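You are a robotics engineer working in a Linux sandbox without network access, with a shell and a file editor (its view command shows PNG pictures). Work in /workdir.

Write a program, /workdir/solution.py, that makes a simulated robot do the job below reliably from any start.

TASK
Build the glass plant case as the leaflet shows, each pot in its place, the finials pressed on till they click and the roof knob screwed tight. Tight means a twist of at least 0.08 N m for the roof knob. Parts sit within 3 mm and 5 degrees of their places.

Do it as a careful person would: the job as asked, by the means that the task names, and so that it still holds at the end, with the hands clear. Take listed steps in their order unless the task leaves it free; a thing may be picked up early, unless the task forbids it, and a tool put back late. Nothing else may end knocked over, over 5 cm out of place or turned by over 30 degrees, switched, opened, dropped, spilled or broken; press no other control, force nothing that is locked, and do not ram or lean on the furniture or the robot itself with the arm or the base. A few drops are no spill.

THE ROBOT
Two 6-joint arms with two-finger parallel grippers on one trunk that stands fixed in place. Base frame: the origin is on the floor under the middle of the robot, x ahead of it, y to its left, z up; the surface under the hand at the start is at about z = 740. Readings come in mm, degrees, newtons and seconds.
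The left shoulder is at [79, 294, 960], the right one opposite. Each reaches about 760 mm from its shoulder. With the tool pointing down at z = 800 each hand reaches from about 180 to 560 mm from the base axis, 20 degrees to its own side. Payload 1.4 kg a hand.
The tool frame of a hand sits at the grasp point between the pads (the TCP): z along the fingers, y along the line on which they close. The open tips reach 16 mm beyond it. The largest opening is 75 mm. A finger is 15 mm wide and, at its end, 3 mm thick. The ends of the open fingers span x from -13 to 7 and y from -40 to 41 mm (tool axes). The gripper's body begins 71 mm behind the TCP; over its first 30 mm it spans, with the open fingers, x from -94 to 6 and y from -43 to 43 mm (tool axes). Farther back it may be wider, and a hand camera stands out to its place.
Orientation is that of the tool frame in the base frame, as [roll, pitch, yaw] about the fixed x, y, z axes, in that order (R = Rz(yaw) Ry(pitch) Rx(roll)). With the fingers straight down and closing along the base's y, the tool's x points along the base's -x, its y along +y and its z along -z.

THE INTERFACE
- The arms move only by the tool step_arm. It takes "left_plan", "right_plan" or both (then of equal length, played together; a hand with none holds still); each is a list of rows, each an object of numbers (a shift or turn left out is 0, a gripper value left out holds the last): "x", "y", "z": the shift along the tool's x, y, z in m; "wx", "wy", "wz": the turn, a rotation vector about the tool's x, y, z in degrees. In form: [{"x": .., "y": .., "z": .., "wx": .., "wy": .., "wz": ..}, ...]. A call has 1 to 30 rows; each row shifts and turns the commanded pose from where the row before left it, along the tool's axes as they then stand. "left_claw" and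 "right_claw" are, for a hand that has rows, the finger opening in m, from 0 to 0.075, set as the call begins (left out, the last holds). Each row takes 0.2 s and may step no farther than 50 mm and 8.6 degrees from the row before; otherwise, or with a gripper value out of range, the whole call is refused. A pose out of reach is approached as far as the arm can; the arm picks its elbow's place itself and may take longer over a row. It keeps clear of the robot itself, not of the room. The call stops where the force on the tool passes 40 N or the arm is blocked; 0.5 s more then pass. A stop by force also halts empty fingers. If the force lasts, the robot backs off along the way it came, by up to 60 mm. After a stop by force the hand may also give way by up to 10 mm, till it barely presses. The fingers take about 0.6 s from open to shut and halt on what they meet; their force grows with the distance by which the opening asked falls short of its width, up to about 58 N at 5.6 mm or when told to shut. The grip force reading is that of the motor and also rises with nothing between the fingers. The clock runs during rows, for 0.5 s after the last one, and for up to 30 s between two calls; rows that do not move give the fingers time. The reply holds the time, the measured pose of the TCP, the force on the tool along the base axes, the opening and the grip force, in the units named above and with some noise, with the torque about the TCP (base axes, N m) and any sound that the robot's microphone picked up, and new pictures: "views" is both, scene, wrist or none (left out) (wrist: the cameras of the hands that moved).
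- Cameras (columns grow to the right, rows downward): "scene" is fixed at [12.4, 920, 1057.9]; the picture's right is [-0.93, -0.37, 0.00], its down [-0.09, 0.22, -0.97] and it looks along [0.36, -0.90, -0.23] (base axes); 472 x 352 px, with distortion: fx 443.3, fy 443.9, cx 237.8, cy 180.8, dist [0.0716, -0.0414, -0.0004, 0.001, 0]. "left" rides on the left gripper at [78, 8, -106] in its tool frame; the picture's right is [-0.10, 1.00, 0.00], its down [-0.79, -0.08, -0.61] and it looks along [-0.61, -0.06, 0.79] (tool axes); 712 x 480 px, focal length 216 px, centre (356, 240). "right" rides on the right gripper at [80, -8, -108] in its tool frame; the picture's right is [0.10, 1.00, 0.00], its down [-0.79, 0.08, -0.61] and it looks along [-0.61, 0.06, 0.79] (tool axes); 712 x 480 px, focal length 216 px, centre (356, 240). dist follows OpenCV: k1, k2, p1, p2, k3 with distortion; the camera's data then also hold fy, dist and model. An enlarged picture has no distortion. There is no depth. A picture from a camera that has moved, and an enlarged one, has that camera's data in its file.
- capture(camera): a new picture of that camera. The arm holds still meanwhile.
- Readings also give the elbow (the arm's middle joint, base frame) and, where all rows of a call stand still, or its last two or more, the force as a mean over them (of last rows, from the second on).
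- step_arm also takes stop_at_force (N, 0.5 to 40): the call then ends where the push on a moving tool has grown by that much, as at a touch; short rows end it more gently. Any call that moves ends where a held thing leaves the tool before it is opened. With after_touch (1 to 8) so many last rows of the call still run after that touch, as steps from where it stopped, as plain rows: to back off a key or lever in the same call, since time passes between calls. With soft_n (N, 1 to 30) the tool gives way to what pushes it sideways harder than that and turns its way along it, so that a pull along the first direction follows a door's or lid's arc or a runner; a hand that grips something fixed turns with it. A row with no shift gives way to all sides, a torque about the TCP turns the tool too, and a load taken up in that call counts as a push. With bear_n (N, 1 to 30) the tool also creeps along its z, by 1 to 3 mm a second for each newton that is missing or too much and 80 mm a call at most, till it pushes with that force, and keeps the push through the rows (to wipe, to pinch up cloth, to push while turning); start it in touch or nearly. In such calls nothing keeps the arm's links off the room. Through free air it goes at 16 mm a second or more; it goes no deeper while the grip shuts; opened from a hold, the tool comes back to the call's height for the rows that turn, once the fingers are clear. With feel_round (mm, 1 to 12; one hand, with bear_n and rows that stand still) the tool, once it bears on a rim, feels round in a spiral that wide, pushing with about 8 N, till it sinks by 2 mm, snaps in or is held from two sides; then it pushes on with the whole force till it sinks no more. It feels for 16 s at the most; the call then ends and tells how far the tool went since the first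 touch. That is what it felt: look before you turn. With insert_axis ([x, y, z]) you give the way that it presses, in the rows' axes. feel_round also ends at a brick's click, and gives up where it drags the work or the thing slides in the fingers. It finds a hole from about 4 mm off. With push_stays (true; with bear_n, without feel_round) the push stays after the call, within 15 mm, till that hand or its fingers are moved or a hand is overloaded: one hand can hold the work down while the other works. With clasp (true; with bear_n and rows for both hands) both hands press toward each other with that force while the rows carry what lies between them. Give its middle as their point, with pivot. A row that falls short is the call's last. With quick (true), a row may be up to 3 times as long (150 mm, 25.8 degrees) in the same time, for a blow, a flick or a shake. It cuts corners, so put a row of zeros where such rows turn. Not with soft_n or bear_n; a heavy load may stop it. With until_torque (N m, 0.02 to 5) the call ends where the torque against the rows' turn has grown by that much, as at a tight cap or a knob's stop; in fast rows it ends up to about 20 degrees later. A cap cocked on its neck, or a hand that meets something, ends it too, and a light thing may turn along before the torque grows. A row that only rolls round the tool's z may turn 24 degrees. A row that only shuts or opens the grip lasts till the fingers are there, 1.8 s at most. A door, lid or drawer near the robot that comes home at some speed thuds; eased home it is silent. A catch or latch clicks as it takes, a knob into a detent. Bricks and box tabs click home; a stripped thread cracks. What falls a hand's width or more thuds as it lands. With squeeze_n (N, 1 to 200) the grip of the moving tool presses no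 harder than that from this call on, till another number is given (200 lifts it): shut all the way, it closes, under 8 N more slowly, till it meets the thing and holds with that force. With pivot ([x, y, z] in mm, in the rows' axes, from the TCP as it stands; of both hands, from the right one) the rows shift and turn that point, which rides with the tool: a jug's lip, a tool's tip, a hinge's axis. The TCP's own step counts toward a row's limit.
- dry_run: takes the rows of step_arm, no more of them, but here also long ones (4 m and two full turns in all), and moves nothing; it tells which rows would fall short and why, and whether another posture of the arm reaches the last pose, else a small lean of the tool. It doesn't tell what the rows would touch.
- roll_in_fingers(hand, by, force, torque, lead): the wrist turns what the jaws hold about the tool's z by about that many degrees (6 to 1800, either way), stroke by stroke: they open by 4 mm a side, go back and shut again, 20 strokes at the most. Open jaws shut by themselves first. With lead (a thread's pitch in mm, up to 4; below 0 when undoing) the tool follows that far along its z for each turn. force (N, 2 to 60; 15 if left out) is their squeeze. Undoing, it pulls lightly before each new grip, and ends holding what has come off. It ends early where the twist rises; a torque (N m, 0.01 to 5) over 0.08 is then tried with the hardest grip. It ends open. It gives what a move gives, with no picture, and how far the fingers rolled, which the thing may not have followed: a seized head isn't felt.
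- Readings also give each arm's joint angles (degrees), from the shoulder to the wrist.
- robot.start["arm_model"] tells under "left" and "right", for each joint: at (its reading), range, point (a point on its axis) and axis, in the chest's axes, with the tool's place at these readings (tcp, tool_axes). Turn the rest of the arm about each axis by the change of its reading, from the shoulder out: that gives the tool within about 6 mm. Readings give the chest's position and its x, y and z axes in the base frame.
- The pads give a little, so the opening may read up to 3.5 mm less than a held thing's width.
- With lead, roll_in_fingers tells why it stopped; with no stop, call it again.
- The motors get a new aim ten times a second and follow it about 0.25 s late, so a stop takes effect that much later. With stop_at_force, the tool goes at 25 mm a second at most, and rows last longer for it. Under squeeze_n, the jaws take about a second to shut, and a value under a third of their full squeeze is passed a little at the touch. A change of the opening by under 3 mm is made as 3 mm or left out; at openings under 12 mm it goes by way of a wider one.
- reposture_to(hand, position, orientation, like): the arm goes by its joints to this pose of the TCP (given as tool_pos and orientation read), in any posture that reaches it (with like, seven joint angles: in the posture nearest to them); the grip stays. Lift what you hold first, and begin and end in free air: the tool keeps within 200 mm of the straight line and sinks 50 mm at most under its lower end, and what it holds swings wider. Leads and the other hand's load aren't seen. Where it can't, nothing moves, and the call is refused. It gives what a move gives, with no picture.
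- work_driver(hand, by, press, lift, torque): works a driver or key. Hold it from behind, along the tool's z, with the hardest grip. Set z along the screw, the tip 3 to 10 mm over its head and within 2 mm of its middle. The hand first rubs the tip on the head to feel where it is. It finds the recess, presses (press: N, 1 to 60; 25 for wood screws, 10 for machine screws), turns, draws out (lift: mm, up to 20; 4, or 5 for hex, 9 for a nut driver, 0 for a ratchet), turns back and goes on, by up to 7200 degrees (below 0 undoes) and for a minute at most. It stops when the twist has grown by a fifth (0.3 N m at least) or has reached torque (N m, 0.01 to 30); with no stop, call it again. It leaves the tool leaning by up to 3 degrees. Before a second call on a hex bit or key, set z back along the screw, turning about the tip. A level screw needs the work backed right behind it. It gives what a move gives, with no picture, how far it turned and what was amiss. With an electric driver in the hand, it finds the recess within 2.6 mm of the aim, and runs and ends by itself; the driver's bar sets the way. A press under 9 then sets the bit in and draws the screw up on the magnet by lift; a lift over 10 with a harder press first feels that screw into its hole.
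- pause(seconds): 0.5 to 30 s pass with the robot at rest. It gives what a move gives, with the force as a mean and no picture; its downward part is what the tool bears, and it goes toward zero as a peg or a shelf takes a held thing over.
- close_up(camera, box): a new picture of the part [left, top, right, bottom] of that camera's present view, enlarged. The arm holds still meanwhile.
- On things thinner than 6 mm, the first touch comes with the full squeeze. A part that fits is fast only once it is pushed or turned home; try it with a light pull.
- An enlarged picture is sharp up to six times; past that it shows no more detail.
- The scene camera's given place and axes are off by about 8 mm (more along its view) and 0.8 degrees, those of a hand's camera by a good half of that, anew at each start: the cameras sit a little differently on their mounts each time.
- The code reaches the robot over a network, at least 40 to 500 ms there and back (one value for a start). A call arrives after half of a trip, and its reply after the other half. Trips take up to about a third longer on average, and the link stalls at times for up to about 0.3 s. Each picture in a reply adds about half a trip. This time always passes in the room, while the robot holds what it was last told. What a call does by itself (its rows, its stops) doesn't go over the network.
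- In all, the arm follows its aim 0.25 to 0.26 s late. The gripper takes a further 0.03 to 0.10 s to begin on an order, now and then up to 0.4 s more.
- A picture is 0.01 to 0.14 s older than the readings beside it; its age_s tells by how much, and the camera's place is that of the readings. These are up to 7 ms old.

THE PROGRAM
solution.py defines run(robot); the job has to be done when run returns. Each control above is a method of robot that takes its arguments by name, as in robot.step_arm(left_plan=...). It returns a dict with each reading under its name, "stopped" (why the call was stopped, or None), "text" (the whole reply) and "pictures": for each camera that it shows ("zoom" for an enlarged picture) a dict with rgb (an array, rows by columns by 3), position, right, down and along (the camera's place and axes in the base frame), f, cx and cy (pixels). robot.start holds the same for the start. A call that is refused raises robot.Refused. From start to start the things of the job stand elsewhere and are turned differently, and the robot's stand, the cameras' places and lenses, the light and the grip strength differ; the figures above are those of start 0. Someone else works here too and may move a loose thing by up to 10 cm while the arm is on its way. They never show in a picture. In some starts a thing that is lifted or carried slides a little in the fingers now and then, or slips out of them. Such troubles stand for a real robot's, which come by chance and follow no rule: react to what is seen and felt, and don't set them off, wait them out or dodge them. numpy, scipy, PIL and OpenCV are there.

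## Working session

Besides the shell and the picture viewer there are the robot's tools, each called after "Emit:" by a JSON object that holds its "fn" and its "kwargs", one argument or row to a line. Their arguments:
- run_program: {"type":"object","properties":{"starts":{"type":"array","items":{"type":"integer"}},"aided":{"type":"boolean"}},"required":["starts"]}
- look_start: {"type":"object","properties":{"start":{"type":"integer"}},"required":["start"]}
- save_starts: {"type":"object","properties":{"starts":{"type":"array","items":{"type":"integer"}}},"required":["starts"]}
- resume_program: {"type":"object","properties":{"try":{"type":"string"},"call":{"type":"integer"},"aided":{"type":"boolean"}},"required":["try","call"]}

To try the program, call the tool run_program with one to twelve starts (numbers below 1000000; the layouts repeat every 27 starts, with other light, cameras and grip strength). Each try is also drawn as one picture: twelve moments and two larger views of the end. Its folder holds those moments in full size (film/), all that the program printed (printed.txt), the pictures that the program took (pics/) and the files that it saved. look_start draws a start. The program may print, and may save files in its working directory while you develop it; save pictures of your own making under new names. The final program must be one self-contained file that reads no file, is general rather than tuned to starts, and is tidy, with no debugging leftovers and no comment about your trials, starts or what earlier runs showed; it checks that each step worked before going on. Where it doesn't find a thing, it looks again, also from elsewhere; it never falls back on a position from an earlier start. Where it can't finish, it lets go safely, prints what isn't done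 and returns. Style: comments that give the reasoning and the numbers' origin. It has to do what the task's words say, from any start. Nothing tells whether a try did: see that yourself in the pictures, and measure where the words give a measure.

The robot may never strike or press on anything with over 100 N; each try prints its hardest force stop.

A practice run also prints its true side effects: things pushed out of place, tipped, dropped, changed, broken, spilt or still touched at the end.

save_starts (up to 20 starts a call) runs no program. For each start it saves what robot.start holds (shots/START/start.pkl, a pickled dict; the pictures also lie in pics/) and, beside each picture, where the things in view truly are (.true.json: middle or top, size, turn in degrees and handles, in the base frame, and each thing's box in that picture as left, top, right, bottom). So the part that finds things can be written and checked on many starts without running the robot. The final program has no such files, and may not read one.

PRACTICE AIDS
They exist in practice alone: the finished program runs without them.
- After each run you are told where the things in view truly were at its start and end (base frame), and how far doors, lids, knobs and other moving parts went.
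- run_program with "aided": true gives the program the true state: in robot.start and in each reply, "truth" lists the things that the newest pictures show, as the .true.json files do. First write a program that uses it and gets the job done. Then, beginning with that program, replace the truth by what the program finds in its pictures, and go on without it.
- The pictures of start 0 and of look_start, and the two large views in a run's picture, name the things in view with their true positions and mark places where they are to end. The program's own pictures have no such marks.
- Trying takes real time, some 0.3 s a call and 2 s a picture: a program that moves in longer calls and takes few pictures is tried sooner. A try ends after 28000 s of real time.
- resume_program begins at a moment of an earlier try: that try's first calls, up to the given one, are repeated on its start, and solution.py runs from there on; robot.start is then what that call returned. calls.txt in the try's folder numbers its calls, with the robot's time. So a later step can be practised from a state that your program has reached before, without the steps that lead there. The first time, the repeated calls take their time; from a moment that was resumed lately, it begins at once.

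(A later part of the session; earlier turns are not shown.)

```bash
cd /workdir/dev/src; cat 50_arm.py 60_bench.py
```

```text
# ---------------------------------------------------------------------------------------------
# Moving and looking with one arm
# ---------------------------------------------------------------------------------------------

class Trouble(Exception):
    """A step did not work out."""


def camera_pose(picture):
    T = shift(*picture["position"])
    axes = np.array([picture["right"], picture["down"], picture["along"]]).T
    T[:3, :3] = Rotation.from_matrix(axes).as_matrix()
    return T


class Arm:
    """Poses given to and by this class are true poses; joint angles are readings."""

    def __init__(self, robot, hand):
        self.robot, self.hand = robot, hand
        self.side = 1 if hand == "left" else -1
        self.kin = Kinematics(robot.start["arm_model"][hand], np.array(robot.start["chest position"]))
        self.held_width = 0.0  # what the fingers read when they closed on their load
        self.clicked = False
        self.note(robot.start)
        mount = inverse(self.kin.forward(self.q)) @ camera_pose(robot.start["pictures"][hand])
        self.model = ArmModel(self.kin, mount)
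        self.aim = self.kin.forward(self.q)  # the commanded pose, in the readings' terms
        self.sag = np.zeros(3)  # how far off its command the tool last came to rest in free air
        self.parked = False

    def note(self, reply):
        read = shift(*reply[self.hand + "_tool_pos"])
        read[:3, :3] = Rotation.from_euler("xyz", reply[self.hand + "_orientation"], degrees=True).as_matrix()
        self.q = self.kin.joints_for(read)
        self.width = reply[self.hand + "_width"]
        self.force = np.array(reply[self.hand + "_ft_force"])
        self.twist = reply[self.hand + "_ft_torque"][2]
        self.clicked |= any(sound in reply["text"] for sound in ("snap", "click"))
        self.reply = reply

    def resync(self):
        """After the robot has changed the command by itself, that is taken to be where the tool is."""
        self.aim = self.kin.forward(self.q)

    @property
    def slipped(self):
        return self.width < max(self.held_width - 5, self.held_width / 2)

    @property
    def pose(self):
        return self.model.true_pose(self.q)

    def joints_for(self, T):
        return self.model.joints_for(T)

    def play(self, rows, opening=None, **options):
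        """Sends rows of (shift in mm, turn in degrees). Says whether the robot stopped them."""
        keys = ("x", "y", "z", "wx", "wy", "wz")
        plan = [dict(zip(keys, map(float, np.multiply(row, [1e-3] * 3 + [1] * 3)))) for row in rows]
        if opening is not None:
            options[self.hand + "_claw"] = float(np.clip(opening, 0, 75)) / 1000
        for first in range(0, len(plan), 30):
            self.note(self.robot.step_arm(**{self.hand + "_plan": plan[first:first + 30]}, **options))
            if self.reply["stopped"] or "out of reach" in self.reply["text"]:  # either ends the call
                self.resync()
                break
        else:
            self.aim = functools.reduce(np.matmul, from_vector(rows), self.aim)
        if self.slipped:
            raise Trouble("the %s hand lost its load" % self.hand)
        return bool(self.reply["stopped"])

    def follow(self, postures, stride=40.0, wait=0, **options):
        """Passes through these postures, at up to `stride` mm a row, easing in and out, after
        `wait` rows at rest."""
        corners = np.vstack([self.kin.joints_for(self.aim), postures])
        fine = np.vstack([np.linspace(a, b, 12, endpoint=False) for a, b in zip(corners, corners[1:])]
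                         + [corners[-1:]])
        poses = self.kin.forward(fine)
        distance, angle = gap(poses[:-1], poses[1:])
        way = np.r_[0, np.cumsum(np.maximum(distance, 5.5 * angle))] / stride
        count = int(np.ceil(way[-1] + 1.0)) if way[-1] > 0.3 else 1
        speeds = np.minimum(np.minimum(np.arange(count), np.arange(count)[::-1]) / 2 + 0.5, 1)
        marks = np.r_[0, np.cumsum(speeds)] / speeds.sum() * way[-1]
        poses = self.kin.forward(np.transpose([np.interp(marks, way, joint) for joint in fine.T]))
        rows = np.pad(to_vector(inverse(poses[:-1]) @ poses[1:]), ((wait, 1), (0, 0)))
        return self.play(rows, **options)

    @property
    def aimed(self):
        """Where the tool would be if nothing held it back."""
        return self.model.true_pose(self.kin.joints_for(self.aim))

    @property
    def lag(self):
        """How far the tool is held above its command."""
        return self.pose[2, 3] - self.aimed[2, 3]

    def slide(self, *goals, stride=25.0, **options):
        """Moves the command straight to each goal in turn."""
        poses = [between(A, B, np.linspace(0, 1, 2 + int(gap(A, B)[0] / 12))[1:])
                 for A, B in zip((self.aimed, *goals), goals)]
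        return self.follow(self.joints_for(np.concatenate(poses)), stride, **options)

    def nudge(self, goal, point, share, down=0.0):
        """Changes the command by a share of what the tool lacks to the goal, turning about a point
        of the tool frame, and takes it `down` besides."""
        here = shift(*place_of(self.pose, point))
        miss = to_vector(inverse(here) @ goal @ inverse(self.pose) @ here)
        return self.slide(raised(here @ from_vector(share * miss) @ inverse(here) @ self.aimed, -down), stride=12)

    def settle(self, goal, points=((0, 0, 0),), within=0.6):
        """Brings some points of the tool frame to where they are at the goal. The joints stick and
        then slip by about a millimetre, so each correction takes only part of the miss."""
        for _ in range(5):
            if norm((apply(goal, points) - apply(self.pose, points)) * [1, 1, 0.5], axis=1).max() < within:
                break
            self.nudge(goal, np.mean(points, 0), 0.7)
        self.sag = np.clip((self.pose - self.aimed)[:3, 3], -3, 3)

    def set_fingers(self, opening, **options):
        self.play([np.zeros(6)], opening, **options)

    def picture(self, box):
        return self.robot.close_up(camera=self.hand, box=[float(side) for side in box])["pictures"]["zoom"]

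    def view(self, point=None, radius=0.0, box=None):
        """A new picture: whole, or enlarged to a box of pixels or to `radius` mm round a point."""
        whole = self.robot.start["pictures"][self.hand]
        size = np.array(whole["rgb"].shape[1::-1], float)
        if point is not None:
            seen = place_of(inverse(self.pose @ self.model.mount()), point)
            depth = max(seen[2], 30)
            half = size / 2 * np.clip(2 * radius * whole["f"] / depth / size[1], 1 / 6, 1)
            middle = np.clip(seen[:2] / depth * whole["f"] + size / 2, half, size - half)
            box = (*(middle - half), *(middle + half))
        picture = self.picture(box or (0, 0, *size))
        return View(picture, self.pose @ self.model.mount(), hand_solids(self.width) @ inverse(self.pose))


# ---------------------------------------------------------------------------------------------
# What stands on the table, and how the arms get about without touching it
# ---------------------------------------------------------------------------------------------

NOWHERE = shift(z=-2000)  # where a thing is kept while its place is not known


class Thing:
    """A part or a holder. Its pose is kept relative to `base`: a holder, the plinth or an arm."""

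    def __init__(self, name, kind, local=NOWHERE, base=None):
        self.name, self.kind, self.shape = name, kind, kind.shape
        self.local, self.base = local, base

    @property
    def pose(self):
        return self.base.pose @ self.local if self.base else self.local

    @property
    def middle(self):
        return place_of(self.pose, self.shape.middle)

    @property
    def lost(self):
        return self.pose[2, 3] < 0

    def put(self, pose, base=None):
        self.base = base
        self.local = inverse(base.pose) @ pose if base else pose

    def stance(self, pose):
        return min(self.kind.stances, key=lambda stance: abs(lean_of(stance) - lean_of(pose)))

    def lay(self, seen):
        """Notes that it lies on the table, in the stance nearest to how it was seen."""
        stance = self.stance(seen)
        yaw = bearing(seen[:, 2]) if lean_of(stance) > 45 else yaw_of(seen)
        foot = place_of(seen, self.shape.middle) - place_of(turn(Z_AXIS, yaw) @ stance, self.shape.middle)
        self.put(flat_pose(foot[0], foot[1], TABLE, yaw) @ stance)


class Bench:
    # The table (set low, since fingertips must come close to it), the arms' platform with their
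    # feet and its mast, and a ceiling below what the mast carries.
    FIXED = [box(0, 2000, -2000, 2000, 0, TABLE - 3), box(-300, 176, -420, 420, 780, 850),
             block(55, 55, 850, 1010, 68, 300), block(55, 55, 850, 1010, 68, -300),
             block(50, 50, 850, 2000, -50), block(2000, 2000, 1400, 2000)]
    PACE = np.array([7, 7, 6, 4, 4, 2.5])  # about how many mm the hand moves per degree of a joint

    def __init__(self, robot):
        self.arms = [Arm(robot, "left"), Arm(robot, "right")]
        self.things = []
        self.barred = []  # further room that is kept out of

    def add(self, *details):
        self.things.append(Thing(*details))
        return self.things[-1]

    def carried(self, arm):
        return next((thing for thing in self.things if thing.base is arm), None)

    def family(self, thing):
        return [thing] + [other for other in self.things if other.base is thing]

    def solids(self, without=()):
        things = [thing for thing in self.things if thing not in without and not thing.lost]
        return np.concatenate([np.array(self.FIXED + self.barred)]
                              + [thing.shape.solids @ inverse(thing.pose) for thing in things])

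    def blockers(self, without=()):
        """The solids that may hide one thing behind another."""
        things = [thing for thing in self.things if thing not in without and not thing.lost]
        return np.concatenate([self.FIXED[1:]] + [thing.shape.opaque @ inverse(thing.pose) for thing in things])

    def clearance(self, arm, q, width, solids, load=None):
        """For each posture, the least room between these solids and the hand, the forearm and a
        load (points in the tool frame), or between the hand and its own upper arm."""
        q = np.reshape(q, (-1, 6))
        if len(q) > 60:
            return np.concatenate([self.clearance(arm, some, width, solids, load)
                                   for some in np.array_split(q, 2)])
        spheres = hand_spheres(round(width), tuple(arm.model.given_mount[:3, 3]))
        if load is not None:
            spheres = np.vstack([spheres, np.c_[load, np.zeros(len(load))]])
        centres = apply(arm.model.true_pose(q), spheres[:, :3])
        links, points = arm.kin.links(q + arm.model.joint_errors(q)), arm.kin.points
        shoulder, elbow, fourth = (place_of(links[j], points[j])[:, None] for j in (1, 2, 3))
        motor = place_of(links[3], points[4] - (46, 0, 0))[:, None]  # that of joint 5 stands out
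        forearm = np.hstack([motor, fourth + np.linspace(0, 0.7, 4)[:, None] * (elbow - fourth)])
        along = np.clip(((centres - shoulder) * unit(elbow - shoulder)).sum(-1, keepdims=True), 0, 264)
        own = norm(centres - shoulder - along * unit(elbow - shoulder), axis=-1) - 36
        solids = np.concatenate([solids, [block(70, 70, 850, 1300, 75, -315 * arm.side)]])  # the parked arm
        room = np.minimum(depth_outside(solids, centres), own) - spheres[:, 3]
        return np.minimum(room.min(1), depth_outside(solids, forearm).min(1) - 44)

    @staticmethod
    def stopovers(arm, ends):
        """Postures that a way between two others is likely to need."""
        back = np.array([0, -1, 0, 1, 0, 0])  # this raises the wrist at any reach and keeps its pitch
        sides = []
        for q in ends:
            tool = arm.model.true_pose(q)
            near = arm.joints_for(np.concatenate([raised(tool, [40, 90, 150]), tool @ shift(z=[-50, -100])]))
            sides.append(np.vstack([q + np.outer(range(4, 45, 5), back), near, near + 10 * back, near + 20 * back]))
        # Turning the hand while it is drawn in or stretched out gets it round things that it can't
        # pass over.
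        rng = np.random.default_rng(0)
        first, last = (rng.choice(side, 130) for side in sides)
        middles = first + rng.uniform(0, 1, first.shape) * (last - first)
        middles += rng.uniform(-1, 1, first.shape) * [10, 8, 25, 25, 15, 15]
        return np.clip(np.vstack([*sides, middles]), *(arm.kin.limits + [3, -3]).T)

    def route(self, arm, goal, width):
        """Postures that lead to the goal with room to spare, or None. It is the shortest way in a
        net of stopovers, whose links are only checked when they are about to be used."""
        held = self.carried(arm)
        solids = self.solids([held])
        load = apply(held.local, held.shape.hull) if held else None
        ends = np.array([arm.q, goal])
        room = self.clearance(arm, ends, width, solids, load)
        if room[1] < -2 or arm.kin.slack(goal) < -1:
            return None

        def apart(a, b):
            return norm((a[:, None] - b) * self.PACE, axis=-1)

        def spare(q, ample=14):
            # A moving arm cuts corners by a centimetre, so the room must grow away from the ends.
            wanted = np.minimum((room + 0.06 * apart(q, ends)).min(1), ample) - 1
            return self.clearance(arm, q, width, solids, load) - wanted

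        @functools.cache
        def spare_between(a, b, ample):
            return spare(np.linspace(nodes[a], nodes[b], 3 + int(lengths[a, b] / 20)), ample).min()

        nodes = self.stopovers(arm, ends)
        nodes = np.vstack([ends, nodes[(arm.kin.slack(nodes) > -5) & (spare(nodes) > -2)]])
        lengths = apart(nodes, nodes)
        for ample, allowance in [(25, 0)] * bool(held) + [(14, 0), (14, 5)]:  # a load may slide down
            costs = lengths + 25
            for _ in range(400):
                before = dijkstra(costs, indices=1, return_predecessors=True)[1]
                way = [0]
                while way[-1] not in (1, -9999):
                    way.append(before[way[-1]])
                if way[-1] != 1:
                    break
                blocked = [(a, b) for a, b in zip(way, way[1:]) if spare_between(a, b, ample) < -allowance]
                if not blocked:
                    return nodes[way[1:]]
                for a, b in blocked:
                    costs[a, b] = costs[b, a] = np.inf
        return None

    def go(self, arm, *choices, opening=None):
        for _ in range(3):  # a move that grazes a joint's limit ends there, and is taken up again
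            if gap(arm.pose, arm.aimed)[0] > 6:
                arm.resync()
            ways = (self.route(arm, arm.joints_for(tool), opening or arm.width) for tool in choices[:6])
            way = next((way for way in ways if way is not None), None)
            if way is None:
                break
            arm.parked = False
            if arm.follow(way, 36 if self.carried(arm) else 46, opening=opening):
                raise Trouble("the %s arm was stopped: %s" % (arm.hand, arm.reply["stopped"]))
            if gap(arm.kin.forward(way[-1]), arm.aim)[0] < 15:
                return
        raise Trouble("no free way for the %s arm" % arm.hand)

    def park(self, arm):
        """Out to its own side, where the other arm never comes."""
        if not arm.parked:
            self.go(arm, pointing((225, 510 * arm.side, 1010), 50 * arm.side))
            arm.parked = True

    def travel(self, arm, *choices, opening=None):
        """Goes to the first of these tool poses that there is a way to."""
        for other in self.arms:
            if other is not arm:
                self.park(other)
        self.go(arm, *choices, opening=opening)

    def viewpoints(self, arm, point, distance, without=()):
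        """Tool poses that the arm can take with a point about this far off in the clear part of
        its camera's view, the camera's places, and a cost for each."""
        turned, tilt, side, back = combinations(range(-90, 91, 30), range(-15, 61, 15), (-25, 0, 25),
                                                np.array([1, 1.35, 1.8, 2.4]) * (distance - 120))
        # The point is put 20 degrees off the fingers' line, where they hide least.
        tools = (pointing(point, bearing(point[:2] - arm.kin.base), tilt, side) @ turn(Z_AXIS, -turned)
                 @ shift(0.36 * (back + 108) - 80, 0, -back))
        q = arm.joints_for(tools)
        keep = np.flatnonzero(arm.kin.slack(q) > 4)
        keep = keep[self.clearance(arm, q[keep], arm.width, self.solids([self.carried(arm)])) > 16]
        eyes = place_of(tools[keep], arm.model.given_mount[:3, 3])
        slant = np.degrees(np.arccos(unit(eyes - point)[:, 2]))
        blockers = self.blockers(without)
        blocked = sum(hidden(blockers, point + (9 * a, 9 * b, 0), eyes, 2) for a, b in CORNERS)
        return tools[keep], eyes, norm(eyes - point, axis=1) / distance + (slant / 60) ** 2 + 0.5 * blocked
```

```bash
cd /workdir/dev/src; cat 75_hands.py
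```

```text
# ---------------------------------------------------------------------------------------------
# Taking and setting down. The last millimetres always go by what the hand's own camera sees of
# the part and of its seat, so that the arm's remaining errors cancel.
# ---------------------------------------------------------------------------------------------

IN_HAND = (1.2, 0.4, 1.2, 0.6, 1.5, 0.6)  # how a part may be off in the tool frame; the pads fix y


class Hands(Planner):
    def see(self, things, views, doubt, pose=None):
        """Fits things that are fixed to one another; unless that is clear, also with more doubt."""
        shape, blockers = as_one(things), self.blockers(things)
        views = [view.behind(blockers) for view in views]
        best, to_beat = None, 0.42 if things[0] is self.roof else 0.5  # its white ribs fade against the case
        for factor in (1, 3, 7):
            fit = fit_pose(shape, things[0].pose if pose is None else pose, factor * doubt, views)
            if fit.good(to_beat):
                best, to_beat = fit.pose, fit.share + 0.06
                if fit.share > (0.65 if fit.surprise < 1.8 else 0.84):
                    break
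        if best is None:
            raise Trouble("the %s is not where it was expected" % things[0].name)
        return best

    def can_show(self, view, thing):
        return len(visible_edges(thing.shape, thing.pose, view.behind(self.blockers([thing])))) > 45

    def look_again(self, thing, arm=None, like=None):
        """Looks from well above at a thing on the table. Says whether it had moved."""
        before = thing.pose
        view = self.look_at(thing.middle, thing.shape.radius + 55, self.family(thing), arm and [arm], like)
        merit, seen, _ = self.judge(thing, before, [view], 4)
        thing.put(NOWHERE)
        if merit < 0.75:  # a holder that is off by one hole would still fit quite well
            search = Search([view.behind(self.blockers())], 4, before[:2, 3], [thing.shape.radius + 110] * 2)
            rival = self.guesses(thing, search, thing.kind.stances, 4)[0]
            if rival[0] > merit + 0.08:
                merit, seen, _ = rival
        if merit > 0.45:
            thing.lay(seen)
        elif not self.look_for([thing], before[:3, 3]):
            if not len(thing.kind.grips) or thing is self.plinth:
                thing.put(before)  # what it holds is still to be kept clear of
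            raise Trouble("the %s was not found" % thing.name)
        # Of the poses that look alike, the one nearest to the old one is the true one.
        if lean_of(thing.pose) < 45:
            thing.put(min(thing.pose @ thing.kind.spins, key=lambda pose: gap(pose, before)[1]))
        return norm(place_of(before, thing.shape.middle) - thing.middle) > 8 or gap(before, thing.pose)[1] > 8

    def locate(self, thing, seats=()):
        """Finds a part that is not where it should be: in a hole near by, or on the table."""
        near = self.plinth.middle if thing.lost else thing.middle
        thing.put(NOWHERE)
        seats = [seat for seat in (*seats, *self.holes.get(thing.kind, ()))
                 if seat.base and self.is_free(seat) and norm(seat.pose[:2, 3] - near[:2]) < 150]
        pane = thing.kind in self.grooves  # lying flat it is too wide for the fingers
        self.eyes = []
        for seat in sorted(seats, key=lambda seat: norm(seat.pose[:2, 3] - near[:2])) * (3 if pane else 1):
            view = self.look_at(place_of(seat.pose, thing.shape.middle), thing.shape.radius + 30)
            merit, seen, _ = self.judge(thing, seat.pose, [view], 2)
            if merit > 0.6 and gap(seen, seat.pose)[0] < (15 if pane else 8):  # a pane leans in its slot
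                self.eyes = []
                return thing.put(seat.pose, seat.base)
            self.eyes.append(view.eye)
        if pane or not self.look_for([thing], near):
            raise Trouble("the %s was not found" % thing.name)

    def withdraw(self, arm, distance, opening, wait=3):
        """Opens the fingers and draws them back along themselves, as far as the arm can."""
        arm.held_width = 0.0
        tools = arm.pose @ shift(z=-np.linspace(0, distance, 8))
        reached = np.logical_and.accumulate(arm.kin.slack(arm.joints_for(tools)) > -8)
        arm.slide(tools[max(reached.sum() - 1, 0)], stride=20, wait=wait, opening=max(opening, 13))

    def grasp(self, thing, leg):
        """Closes the fingers on a thing. Gives its pose in the tool frame."""
        arm, kind = leg.arm, thing.kind
        self.travel(arm, thing.pose @ leg.grip @ shift(z=-kind.back), opening=leg.opening)
        view = arm.view(thing.middle, thing.shape.radius + 25)
        doubt = table_doubt(thing.pose, view, 1.5)
        if thing.base:  # it may lean in its hole, a pane in its slot by 4 degrees
            doubt = np.hstack([doubt, np.diag([0, 0, 0, 2.5 if thing.base is self.rack else 0.6, 0.6, 0])])
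        # Where little of it can show from here, the look from above has to do.
        tool = (self.see([thing], [view], doubt) if self.can_show(view, thing) else thing.pose) @ leg.grip
        if gap(tool, thing.pose @ leg.grip)[0] > 12:
            raise Trouble("the %s has moved" % thing.name)
        try:
            # The joints follow unevenly, so all but a slight correction is made on its own.
            clear = tool @ shift(z=-kind.back)
            off, turned = gap(clear, arm.pose)
            if off + 2 * turned > 5:
                arm.slide(clear)
                arm.settle(clear, within=2)
            free = arm.force
            if (arm.slide(clear @ shift(z=8), tool, stride=20) or gap(tool, arm.pose)[0] > 9
                    or norm(arm.force - free) > 18):
                raise Trouble("the fingers could not get round the %s" % thing.name)
            arm.settle(tool, within=1.2)
            missed = to_vector(inverse(tool) @ arm.pose)
            arm.set_fingers(0)
            if not max(kind.width - 4.5, 1) < arm.width < leg.opening - 8 or norm(missed[:3]) > 4:
                raise Trouble("the fingers did not close well on the %s" % thing.name)
        except Trouble:
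            self.withdraw(arm, kind.back, leg.opening)
            raise
        arm.held_width = arm.width
        # The pads centre it and square it up; along them it stays as it was.
        return inverse(leg.grip @ from_vector(missed * [1, 0, 1, 0, 1, 0]))

    def take(self, thing, leg):
        """Lifts a part. Fingers that come askew turn a slender one to lie along them, and it is left so."""
        arm, home = leg.arm, Seat(thing.local, thing.base)
        local = self.grasp(thing, leg)
        if thing.kind.askew[leg.choice[2]] and thing.kind in (FINIAL, POST):
            return self.let_go(arm, thing)
        within = [] if home.base else self.in_the_way(thing, thing.pose, 0)
        # The fingertips reach 33 mm down a post, so beyond that they would tell if it stayed behind.
        rise = max([34 if thing.kind is POST else LIFT] + [2 * (other.middle[2] - TABLE) + 5 for other in within])
        thing.local, thing.base, gripped = local, arm, arm.aimed
        if home.base is self.rack:
            self.lean_inwards(arm, thing, home)
        arm.slide(raised(arm.aimed, rise + 3), stride=12)
        if home.base:
            self.lift_clear(arm, thing, home, gripped)

    @staticmethod
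    def lean_inwards(arm, pane, slot):
        """A pane that leans away from the light rack's middle wedges ever more as the rack tips up
        with it. Leaning towards the middle, by half its play, it comes free by that."""
        hinge = slot.pose @ shift(z=10)
        wanted = 2 * np.sign(inverse(slot.local)[1, 3])
        lean = np.degrees(np.arcsin(hinge[:3, 1] @ pane.pose[:3, 2]))
        arm.slide(hinge @ turn(X_AXIS, lean - wanted) @ inverse(hinge) @ arm.aimed, stride=8)

    def came_along(self, holder, thing, home, view):
        """Whether the picture shows a holder rather hanging on the lifted part than where it stood."""
        view = view.behind(self.blockers([holder]))
        hanging = shift(*thing.pose[:3, 3] - home.pose[:3, 3]) @ holder.pose
        doubt = np.hstack([table_doubt(hanging, view, 1.0), doubt_about(hanging, thing.pose, [1.5, 1.5, 4, 3, 3, 0.5])])
        stayed = fit_pose(holder.shape, holder.pose, table_doubt(holder.pose, view, 1.0), [view])
        fit = fit_pose(holder.shape, hanging, doubt, [view])
        return fit.good(max(stayed.share + 0.12, 0.55)) and fit.pose[2, 3] > TABLE + 7

    def lift_clear(self, arm, thing, home, gripped):
        """A part that sticks, or that has slid in the fingers, is still in its holder and would
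        take that along. `gripped` is where the tool was before the lift."""
        top = thing.middle[2]
        for _ in range(3):
            view = arm.view(thing.middle, thing.shape.radius + 20)
            doubt = np.hstack([doubt_about(thing.pose, arm.pose, IN_HAND), np.diag([0, 0, 14, 0, 0, 0])])
            fit = fit_pose(thing.shape, thing.pose, doubt, [view.behind(self.blockers([thing]))])
            if self.came_along(home.base, thing, home, view):
                arm.slide(gripped, stride=8)
            elif fit.good() and abs(self.height(thing, fit.pose)) > 5:
                thing.put(fit.pose, arm)
            else:
                return
            if self.height(thing, home.pose) < 11:  # well inside, so it can be gripped anew
                thing.put(home.pose, home.base)
                self.let_go(arm, thing)
                raise Trouble("the %s did not come out of the %s" % (thing.name, home.base.name))
            arm.slide(raised(arm.aimed, max(top - thing.middle[2], 0)), stride=12)

    @staticmethod
    def feet(thing):
        """The corners of a part's foot, in its own frame."""
        x, y, _ = thing.shape.filling.max(0)
        return np.array([(a * x, b * y, 0) for a, b in CORNERS])

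    def see_both(self, arm, thing, seat):
        """Looks at the held part and its seat, whole and close up. Gives the seat's pose."""
        feet = self.feet(thing)
        views = [arm.view(thing.middle, max(thing.shape.radius + 20, 100 if seat.base else 0))]
        if seat.base:
            spots = apply(thing.pose, feet if thing.shape.radius > 76 else [(0, 0, 0)])
            spots = spots[::2] if feet[0, 1] < 5 else spots
            views += [arm.view(spot, 38) for spot in spots if len(spots) < 2 or views[0].shows(spot[None] + 0.0)]
        doubt = doubt_about(thing.pose, arm.pose, IN_HAND)
        try:
            thing.put(self.see([thing], views, doubt), arm)
        except Trouble:
            if seat.base:
                raise
        if not seat.base:
            return seat.pose  # on the table it is set down by touch
        guides = [other for other in self.family(seat.base) if other.kind in seat.guides] or [seat.base]
        known = guides[0].pose
        try:
            off = self.see(guides, views, table_doubt(known, views[0], 1.0)) @ inverse(known)
        except Trouble:
            if any(self.can_show(views[0], guide) for guide in guides):
                raise
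            return seat.pose  # a hand that stands up a fallen post hides its socket
        if seat is self.seats[KNOB]:  # the roof has a little play on the frame
            views = [view.behind(self.blockers([self.roof])) for view in views]
            play = np.diag([1.2, 1.2, 0.3, 0.1, 0.1, 0.5])
            off = fit_pose(ROOF.shape, off @ self.roof.pose, play, views).pose @ inverse(self.roof.pose)
        return off @ seat.pose

    def hover(self, thing, leg):
        """Brings the part over its seat. Gives the pose at which it will be home, as seen from there."""
        arm, seat = leg.arm, leg.seat
        self.travel(arm, raised(seat.pose @ leg.spin, seat.entry + 12) @ inverse(thing.local))
        for _ in range(3):
            goal = self.see_both(arm, thing, seat) @ leg.spin
            above = raised(goal, seat.entry + 12)
            if norm(apply(above, self.feet(thing)) - apply(thing.pose, self.feet(thing)), axis=1).max() < 9:
                break
            arm.slide(above @ inverse(thing.local))
        return goal

    @staticmethod
    def height(thing, goal):
        return thing.middle[2] - place_of(goal, thing.shape.middle)[2]

    def lower(self, arm, thing, goal, seat):
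        """Lowers the part till it rests on something, and gives its height there. The arm is a
        spring of about 2 N per mm, so the way that it lags behind its command tells of a touch
        better than its force reading."""
        feet = apply(thing.local, self.feet(thing))
        tool = goal @ inverse(thing.local)
        arm.slide(raised(tool, seat.entry + 4))
        arm.settle(raised(tool, seat.entry + 4), feet, seat.aim)
        free, height, weight = min(arm.lag, 1), self.height(thing, goal), arm.force[2]
        while height > -4:
            # Short steps, so that being caught costs 25 N at most.
            step = np.clip(height + 6 - (arm.lag - free), 4, 9 if height > seat.entry - 32 else 13)
            stopped = arm.nudge(raised(tool, height), feet.mean(0), 0.4, step)
            before, height = height, self.height(thing, goal)
            slight = 2.5 if arm.force[2] - weight > 9 else 4.5 if before - height < 0.6 * step else 8
            if stopped or arm.lag - free > slight:
                break
        return height

    def press_on(self, thing, leg):
        """Grips a part where it sits and pushes harder and harder, till the click or to about 30 N.
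        The wrist gives way under the push, so the tool is steered back to its line at each step."""
        arm = leg.arm
        arm.clicked = False
        foot = self.grasp(thing, leg)[:3, 3]
        tool, free = arm.pose, min(arm.force[2], 3)
        arm.held_width = 0.0
        for _ in range(14):
            if (arm.clicked or arm.force[2] - free > 28
                    or arm.nudge(raised(tool, arm.pose[2, 3] - tool[2, 3]), foot, 0.7, 4)):
                break
        self.let_go(arm, thing)

    def start_thread(self, arm, knob):
        """The knob sits on just the tip of its stud, and would fall at a touch, till it is turned."""
        axis = shift(*knob.pose[:3, 3])
        tools = axis @ turn(Z_AXIS, -np.arange(0, 200, 6)) @ inverse(axis) @ shift(*arm.sag) @ arm.aimed
        fine = np.logical_and.accumulate(self.turnable(arm, tools, knob))
        arm.follow(arm.joints_for(shift(*-arm.sag) @ tools[:max(fine.sum(), 1)]), 30, until_torque=0.3)

    def screw_on(self, knob):
        """Turns the knob stroke by stroke till it binds. Squeezing with 35 N, the pads slip on it at
        about 0.5 N m, which spares the thread; 0.2 N m stands clear of the reading's noise and is
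        well over the 0.08 N m that count as tight."""
        arm, tools = self.stroke(knob)
        local = self.grasp(knob, Leg(arm, inverse(knob.pose) @ tools[0], KNOB.openings[0], None))
        axis = shift(*place_of(arm.pose @ local, (0, 0, 18)))
        tools = axis @ turn(Z_AXIS, -6 * np.arange(len(tools))) @ inverse(axis) @ arm.aimed
        arm.held_width, friction, tight = 0.0, None, False
        for _ in range(600 // len(tools)):  # ten turns
            arm.set_fingers(0, squeeze_n=35)
            if arm.width < KNOB.width - 6:
                break
            if arm.follow(arm.joints_for(raised(tools, -2.5)), 45, until_torque=0.25):
                # A stop takes the strain off, so the twist is put on once more to be read at rest.
                arm.slide(axis @ turn(Z_AXIS, -9) @ inverse(axis) @ arm.pose, stride=12)
            friction = np.clip(arm.twist, 0, 0.15) if friction is None else friction
            tight = arm.twist - friction > 0.2
            if tight:
                break
            arm.follow(arm.joints_for(tools[gap(tools, arm.pose)[1].argmin()::-1]), 45, 3, opening=35)
        self.let_go(arm, knob)
        if not tight:
            raise Trouble("the knob did not get tight")
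        knob.put(raised(self.seats[KNOB].pose, -THREAD), self.plinth)

    def let_go(self, arm, thing):
        """Takes the strain off the arm first, or it would spring against the part. On the table,
        the fingertips must not be left bearing on it."""
        arm.slide(raised(shift(*-0.7 * arm.sag) @ arm.pose, -1 if thing.base else 1))
        self.withdraw(arm, thing.kind.back, max(arm.width, thing.kind.width) + (20 if thing.kind is KNOB else 9))

    def check_seated(self, arm, thing, goal):
        """Looks whether the part has stayed where it was let go."""
        view = arm.view(thing.middle, thing.shape.radius + 25)
        if not self.can_show(view, thing):
            return  # a pane may be hidden by a post; it was felt to be home
        doubt = np.hstack([table_doubt(goal, view, 1.0, 0.5), np.diag([0, 0, 0, 0.6, 0.6, 0])])
        # Since it was felt to be home, a fair fit there counts for more than a better one elsewhere.
        fit = fit_pose(thing.shape, goal, doubt, [view.behind(self.blockers([thing]))])
        seen = fit.pose if fit.good(0.58) else self.see([thing], [view], doubt, goal)
        off = place_of(seen, thing.shape.middle) - place_of(goal, thing.shape.middle)
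        ray = unit(thing.middle - view.eye)
        off -= 0.6 * (off @ ray) * ray  # one picture tells the distance least well
        if norm(off[:2]) > 2.8 or abs(off[2]) > 4 or lean_of(inverse(goal) @ seen) > 4:
            thing.put(seen, thing.base)
            raise Trouble("the %s does not sit in its place" % thing.name)

    def set_down(self, thing, leg):
        arm, seat = leg.arm, leg.seat
        # If the seen place does not take it, places round that are tried.
        for x, y in ((0, 0), (0, 0), (1.2, 0), (-1.2, 0), (0, 1.2), (0, -1.2)):
            goal = shift(x, y) @ self.hover(thing, leg)
            arm.clicked = False
            height = self.lower(arm, thing, goal, seat)
            if seat is self.seats[KNOB]:  # it drops so little that only a picture can tell
                height = self.height(thing, self.see_both(arm, thing, seat))
            if height < seat.home:
                break
            arm.slide(raised(goal, seat.entry + 12) @ inverse(thing.local), stride=15)
        else:
            raise Trouble("the %s does not go in" % thing.name)
        if seat is self.seats[KNOB]:
            self.start_thread(arm, thing)
        thing.put(seat.pose @ leg.spin, seat.base)
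        self.let_go(arm, thing)
        if seat.base and seat not in (*self.pins, self.seats[KNOB]):  # those are yet to be made fast
            self.check_seated(arm, thing, goal)
```

```bash
cd /workdir/dev/src; cat 80_job.py
```

```text
# ---------------------------------------------------------------------------------------------
# The job, in the leaflet's order
# ---------------------------------------------------------------------------------------------

class Job(Hands):
    def __init__(self, robot):
        super().__init__(robot)
        self.leg = None  # the latest one
        self.waiting = []  # parts for which room is being made
        self.front = 1  # which of the plinth's long sides faces the robot

    @contextlib.contextmanager
    def optional(self):
        """For what only makes the job easier: trouble just ends it, unless a hand is left loaded."""
        try:
            yield
        except Trouble:
            if any(map(self.carried, self.arms)):
                raise

    def make_room(self, thing):
        """Sees to it that a hand can get at a part: puts its neighbours aside, or draws it in."""
        near = sorted((other for other in self.loose() if other not in self.waiting + [thing]),
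                      key=lambda other: norm(other.middle - thing.middle))[:4]
        choices = [others for count in (0, 1, 2) for others in itertools.combinations(near, count)]
        small = thing.shape.radius < 45 and not self.frame.base
        for rake, others in itertools.product((False, True) if small else (False,), choices):
            solids = self.solids([thing, *others] + [self.frame] * rake)
            if self.rake_way(thing, solids) if rake else self.takeable(thing, solids):
                break
        else:
            return
        kept_clear, waiting = self.kept_clear, self.waiting
        try:
            self.waiting = waiting + [thing]
            self.kept_clear = kept_clear + [block(235, 110, 0, 50, -105) @ shift(*-thing.pose[:2, 3], -TABLE)]
            for other in others:
                self.carry(other, None)
            if rake:
                self.rake(thing)
        finally:
            self.kept_clear, self.waiting = kept_clear, waiting

    def rake(self, thing):
        frame = self.frame
        self.look_again(thing)
        way = self.rake_way(thing, self.solids([thing, frame]))
        if way:
            self.carry(frame, way[0])
            near = way[1] @ inverse(way[0].pose) @ frame.pose
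            self.drag(frame, frame, self.slide_leg(frame, frame, near, self.solids([thing, frame]))[1])
            thing.put(shift(*raked(thing, frame.pose) - thing.middle) @ thing.pose)
            self.carry(frame, None)
            self.look_again(thing)

    def fetch(self, thing, seat, detour, failed):
        """Looks once more where a part is, and picks it up for its next leg."""
        if thing.lost:
            self.locate(thing)
        for _ in range(3):
            self.make_room(thing)
            leg = self.plan(thing, seat, detour, failed)
            like = leg.arm.joints_for(thing.pose @ leg.grip @ shift(z=-100))
            if not self.look_again(thing.base or thing, leg.arm, like):
                break
        self.leg = leg
        self.take(thing, leg)

    def recover(self, thing, troubles):
        """After trouble with a part: gets the hand into free air and finds out how things stand."""
        leg = self.leg
        if thing.base in self.arms and leg.arm.slipped:
            thing.put(thing.pose)
            self.withdraw(leg.arm, thing.kind.back, leg.opening, 1)
            self.locate(thing, [leg.seat])
        elif thing.base in self.arms:
            if leg.seat.base:
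                depth = leg.seat.entry + 12 - self.height(thing, leg.seat.pose)
                if depth > 3 and norm(thing.pose[:2, 3] - leg.seat.pose[:2, 3]) < 20:
                    leg.arm.slide(raised(leg.arm.pose, depth), stride=15)
                self.look_again(leg.seat.base)
        elif thing.base and troubles > 1:
            self.look_again(thing.base)
            self.locate(thing, [leg.seat] if leg else [])

    def carry(self, thing, seat):
        """Brings a part to its seat, by as many legs as it takes; with no seat, out of the way."""
        self.leg = self.leg if thing.base in self.arms else None
        legs, failed, upset = 0, [], False
        while legs < 9:
            try:
                if upset:
                    upset = False
                    self.recover(thing, len(failed))
                detour = DETOUR * (1 + legs)
                if thing.base in self.arms:
                    self.leg = self.plan(thing, seat, detour, failed, self.leg)
                else:
                    self.fetch(thing, seat, detour, failed)
                if thing.base in self.arms:
                    self.set_down(thing, self.leg)
                    if self.leg.seat is seat or not seat:
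                        return
                legs += 1
            except Trouble:
                failed += [self.leg] * (3 if thing.lost else 1)  # two searches at most
                legs, upset = 0, True
                if len(failed) > 5:
                    raise
        raise Trouble("the %s could not be brought to its place" % thing.name)

    def clear_way(self, thing, goal, stuck):
        """Puts aside what is in a thing's way. What cannot be moved is added to `stuck`."""
        for other in self.in_the_way(thing, goal):
            if other not in stuck:
                with self.optional():
                    self.plan(other, None)
                    self.carry(other, None)
                if other in self.in_the_way(thing, goal, 5):
                    stuck.append(other)
                    return False
        return True

    def drag(self, thing, handle, leg):
        """Slides a thing over the table to the leg's seat, by a handle that is part of it."""
        arm = leg.arm
        local = self.grasp(handle, leg) @ inverse(handle.pose) @ thing.pose
        try:
            tool = leg.seat.pose @ inverse(local)
            arm.slide(tool, stride=16)
            # The soft arm trails by up to 3 mm for each newton of friction, which is made up for.
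            for _ in range(3):
                off = gap(tool, arm.pose)[0]
                if off < 5 or arm.nudge(tool, (0, 0, 0), min(0.9, 25 / off)):
                    break
        finally:
            thing.lay(arm.pose @ local)
            arm.held_width = 0.0
            self.let_go(arm, handle)
        self.look_again(thing, arm)

    def reserve(self, site):
        """Keeps what is put aside from where the plinth and the rack will go."""
        self.kept_clear = self.swept(self.plinth, site) + self.swept(self.rack, self.rack_site())
        self.coming = block(104, 79, 0, 190)[None] @ inverse(site)

    def site_plinth(self):
        plinth, stuck = self.plinth, [self.rack, self.stand, self.easel]
        for _ in range(8):
            leg = self.best_site(stuck)
            if not leg:
                break
            self.reserve(leg.seat.pose)
            with self.optional():
                if self.clear_way(plinth, leg.seat.pose, stuck) and not self.look_again(plinth, leg.arm):
                    self.drag(plinth, plinth, leg)
        self.reserve(plinth.pose)
        self.front = 1 if plinth.pose[0, 1] > 0 else -1

    def site_rack(self):
        """Pulls the rack by its first pane as far as is needed, and takes it back by the last."""
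        rack = self.rack
        for _ in range(4):
            site, panes = self.rack_site(), self.family(rack)[1:]
            if gap(site, rack.pose)[0] < 1:
                return
            with self.optional():
                self.clear_way(rack, site, [self.plinth, self.stand, self.easel])
                if not self.look_again(rack):
                    pane = min(panes, key=lambda pane: pane.local[1, 3])
                    cost, leg = self.slide_leg(rack, pane, site, self.solids([rack, *panes]))
                    if np.isfinite(cost):
                        self.rack_home = rack.pose if self.rack_home is None else self.rack_home
                        self.drag(rack, pane, leg)

    def gather(self):
        """Moves the parts that the case would shut in, or that lie out of reach, while there is
        room and the frame is at hand."""
        for thing in (self.frame, self.knob, *self.finials, self.roof):
            with self.optional():
                if thing.lost:
                    self.locate(thing)
                later = np.concatenate([self.solids(self.loose() + self.posts + self.panes), self.coming])
                if not self.takeable(thing, later):
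                    self.carry(thing, None)

    def plant(self, colour):
        """The leaflet shows the case with a long side to the front, which is the one nearer to the
        robot: orange and blue stand at the back, orange and yellow on the left."""
        x, y = {"orange": (-36, 22), "blue": (36, 22), "yellow": (-36, -22), "white": (36, -22)}[colour]
        seat = Seat(shift(self.front * x, self.front * y, 6), self.plinth, 14, 1.0, 6)
        pot = next(pot for pot in self.pots if colour in pot.name)
        if not self.takeable(pot, self.solids(self.loose())):
            self.site_rack()
        self.carry(pot, seat)

    def fit_next(self, things, seats):
        """Takes the part that is easiest to get at to the hardest of the free seats."""
        loose = [thing for thing in things if thing.base is not self.plinth]
        thing = min(loose, key=lambda thing: min(norm(thing.middle - (*arm.kin.base, TABLE)) for arm in self.arms))
        seat = self.hardest(thing.kind, seats)
        self.carry(thing, seat)
        return thing, seat

    def fit_pane(self, pane):
        self.site_rack()
        self.carry(pane, self.hardest(pane.kind, self.grooves[pane.kind]))

    def fit_finial(self):
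        """The leaning hand that brings a finial is too soft to press it home, so it is gripped
        anew from above."""
        finial, pin = self.fit_next(self.finials, self.pins)
        failed = []
        while not self.leg.arm.clicked:
            if len(failed) > 3:
                raise Trouble("a finial did not click")
            self.leg = self.plan(finial, pin, np.inf, failed)
            failed.append(self.leg)
            try:
                self.press_on(finial, self.leg)
            except Trouble:
                self.look_again(self.plinth)
                self.locate(finial, [pin])
                if not finial.base:
                    self.carry(finial, pin)

    def fit_knob(self):
        seat = self.seats[KNOB]
        for last_chance in (False, False, True):
            if not self.knob.base:
                self.carry(self.knob, seat)
            try:
                return self.screw_on(self.knob)
            except Trouble:
                if last_chance:
                    raise
                self.look_again(self.plinth)
                self.locate(self.knob, [seat])

    def stand_down(self):
        """Puts down what a hand still holds, and takes both hands clear."""
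        for arm in sorted(self.arms, key=lambda arm: arm.parked):
            held = self.carried(arm)
            with contextlib.suppress(Trouble):
                if held:
                    self.carry(held, None)
            with contextlib.suppress(Trouble):
                if self.carried(arm):
                    self.abandon(arm, held)
                self.park(arm)

    def abandon(self, arm, thing):
        """Lowers a part that nothing will take till it rests on what is below, and leaves it there."""
        arm.slide(raised(arm.pose, TABLE - apply(thing.pose, thing.shape.hull)[:, 2].min() - 5), stop_at_force=8)
        thing.put(thing.pose)
        self.let_go(arm, thing)

    def steps(self):
        yield "finding the parts", self.survey
        yield "bringing the plinth within reach", self.site_plinth
        yield "the grid", functools.partial(self.carry, self.grid, self.seats[GRID])
        for colour in POT_COLOURS:
            yield "the %s pot" % colour, functools.partial(self.plant, colour)
        yield "the posts", self.gather
        for _ in range(4):
            yield "the posts", functools.partial(self.fit_next, self.posts, self.sockets)
        for pane in self.panes[::-1]:  # the nearest is the handle by which the rack is moved
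            yield "the panes", functools.partial(self.fit_pane, pane)
        yield "the frame", self.gather
        yield "the frame", functools.partial(self.carry, self.frame, self.seats[FRAME])
        for _ in range(4):
            yield "the finials", self.fit_finial
        yield "the roof", functools.partial(self.carry, self.roof, self.seats[ROOF])
        yield "the knob", self.fit_knob


def run(robot):
    job = Job(robot)
    steps = list(job.steps())
    try:
        while steps:
            steps[0][1]()
            del steps[0]
    except (Trouble, robot.Refused) as trouble:
        print("Stopped, because %s. Not done: %s." % (trouble, ", ".join(dict(steps))))
    job.stand_down()
```

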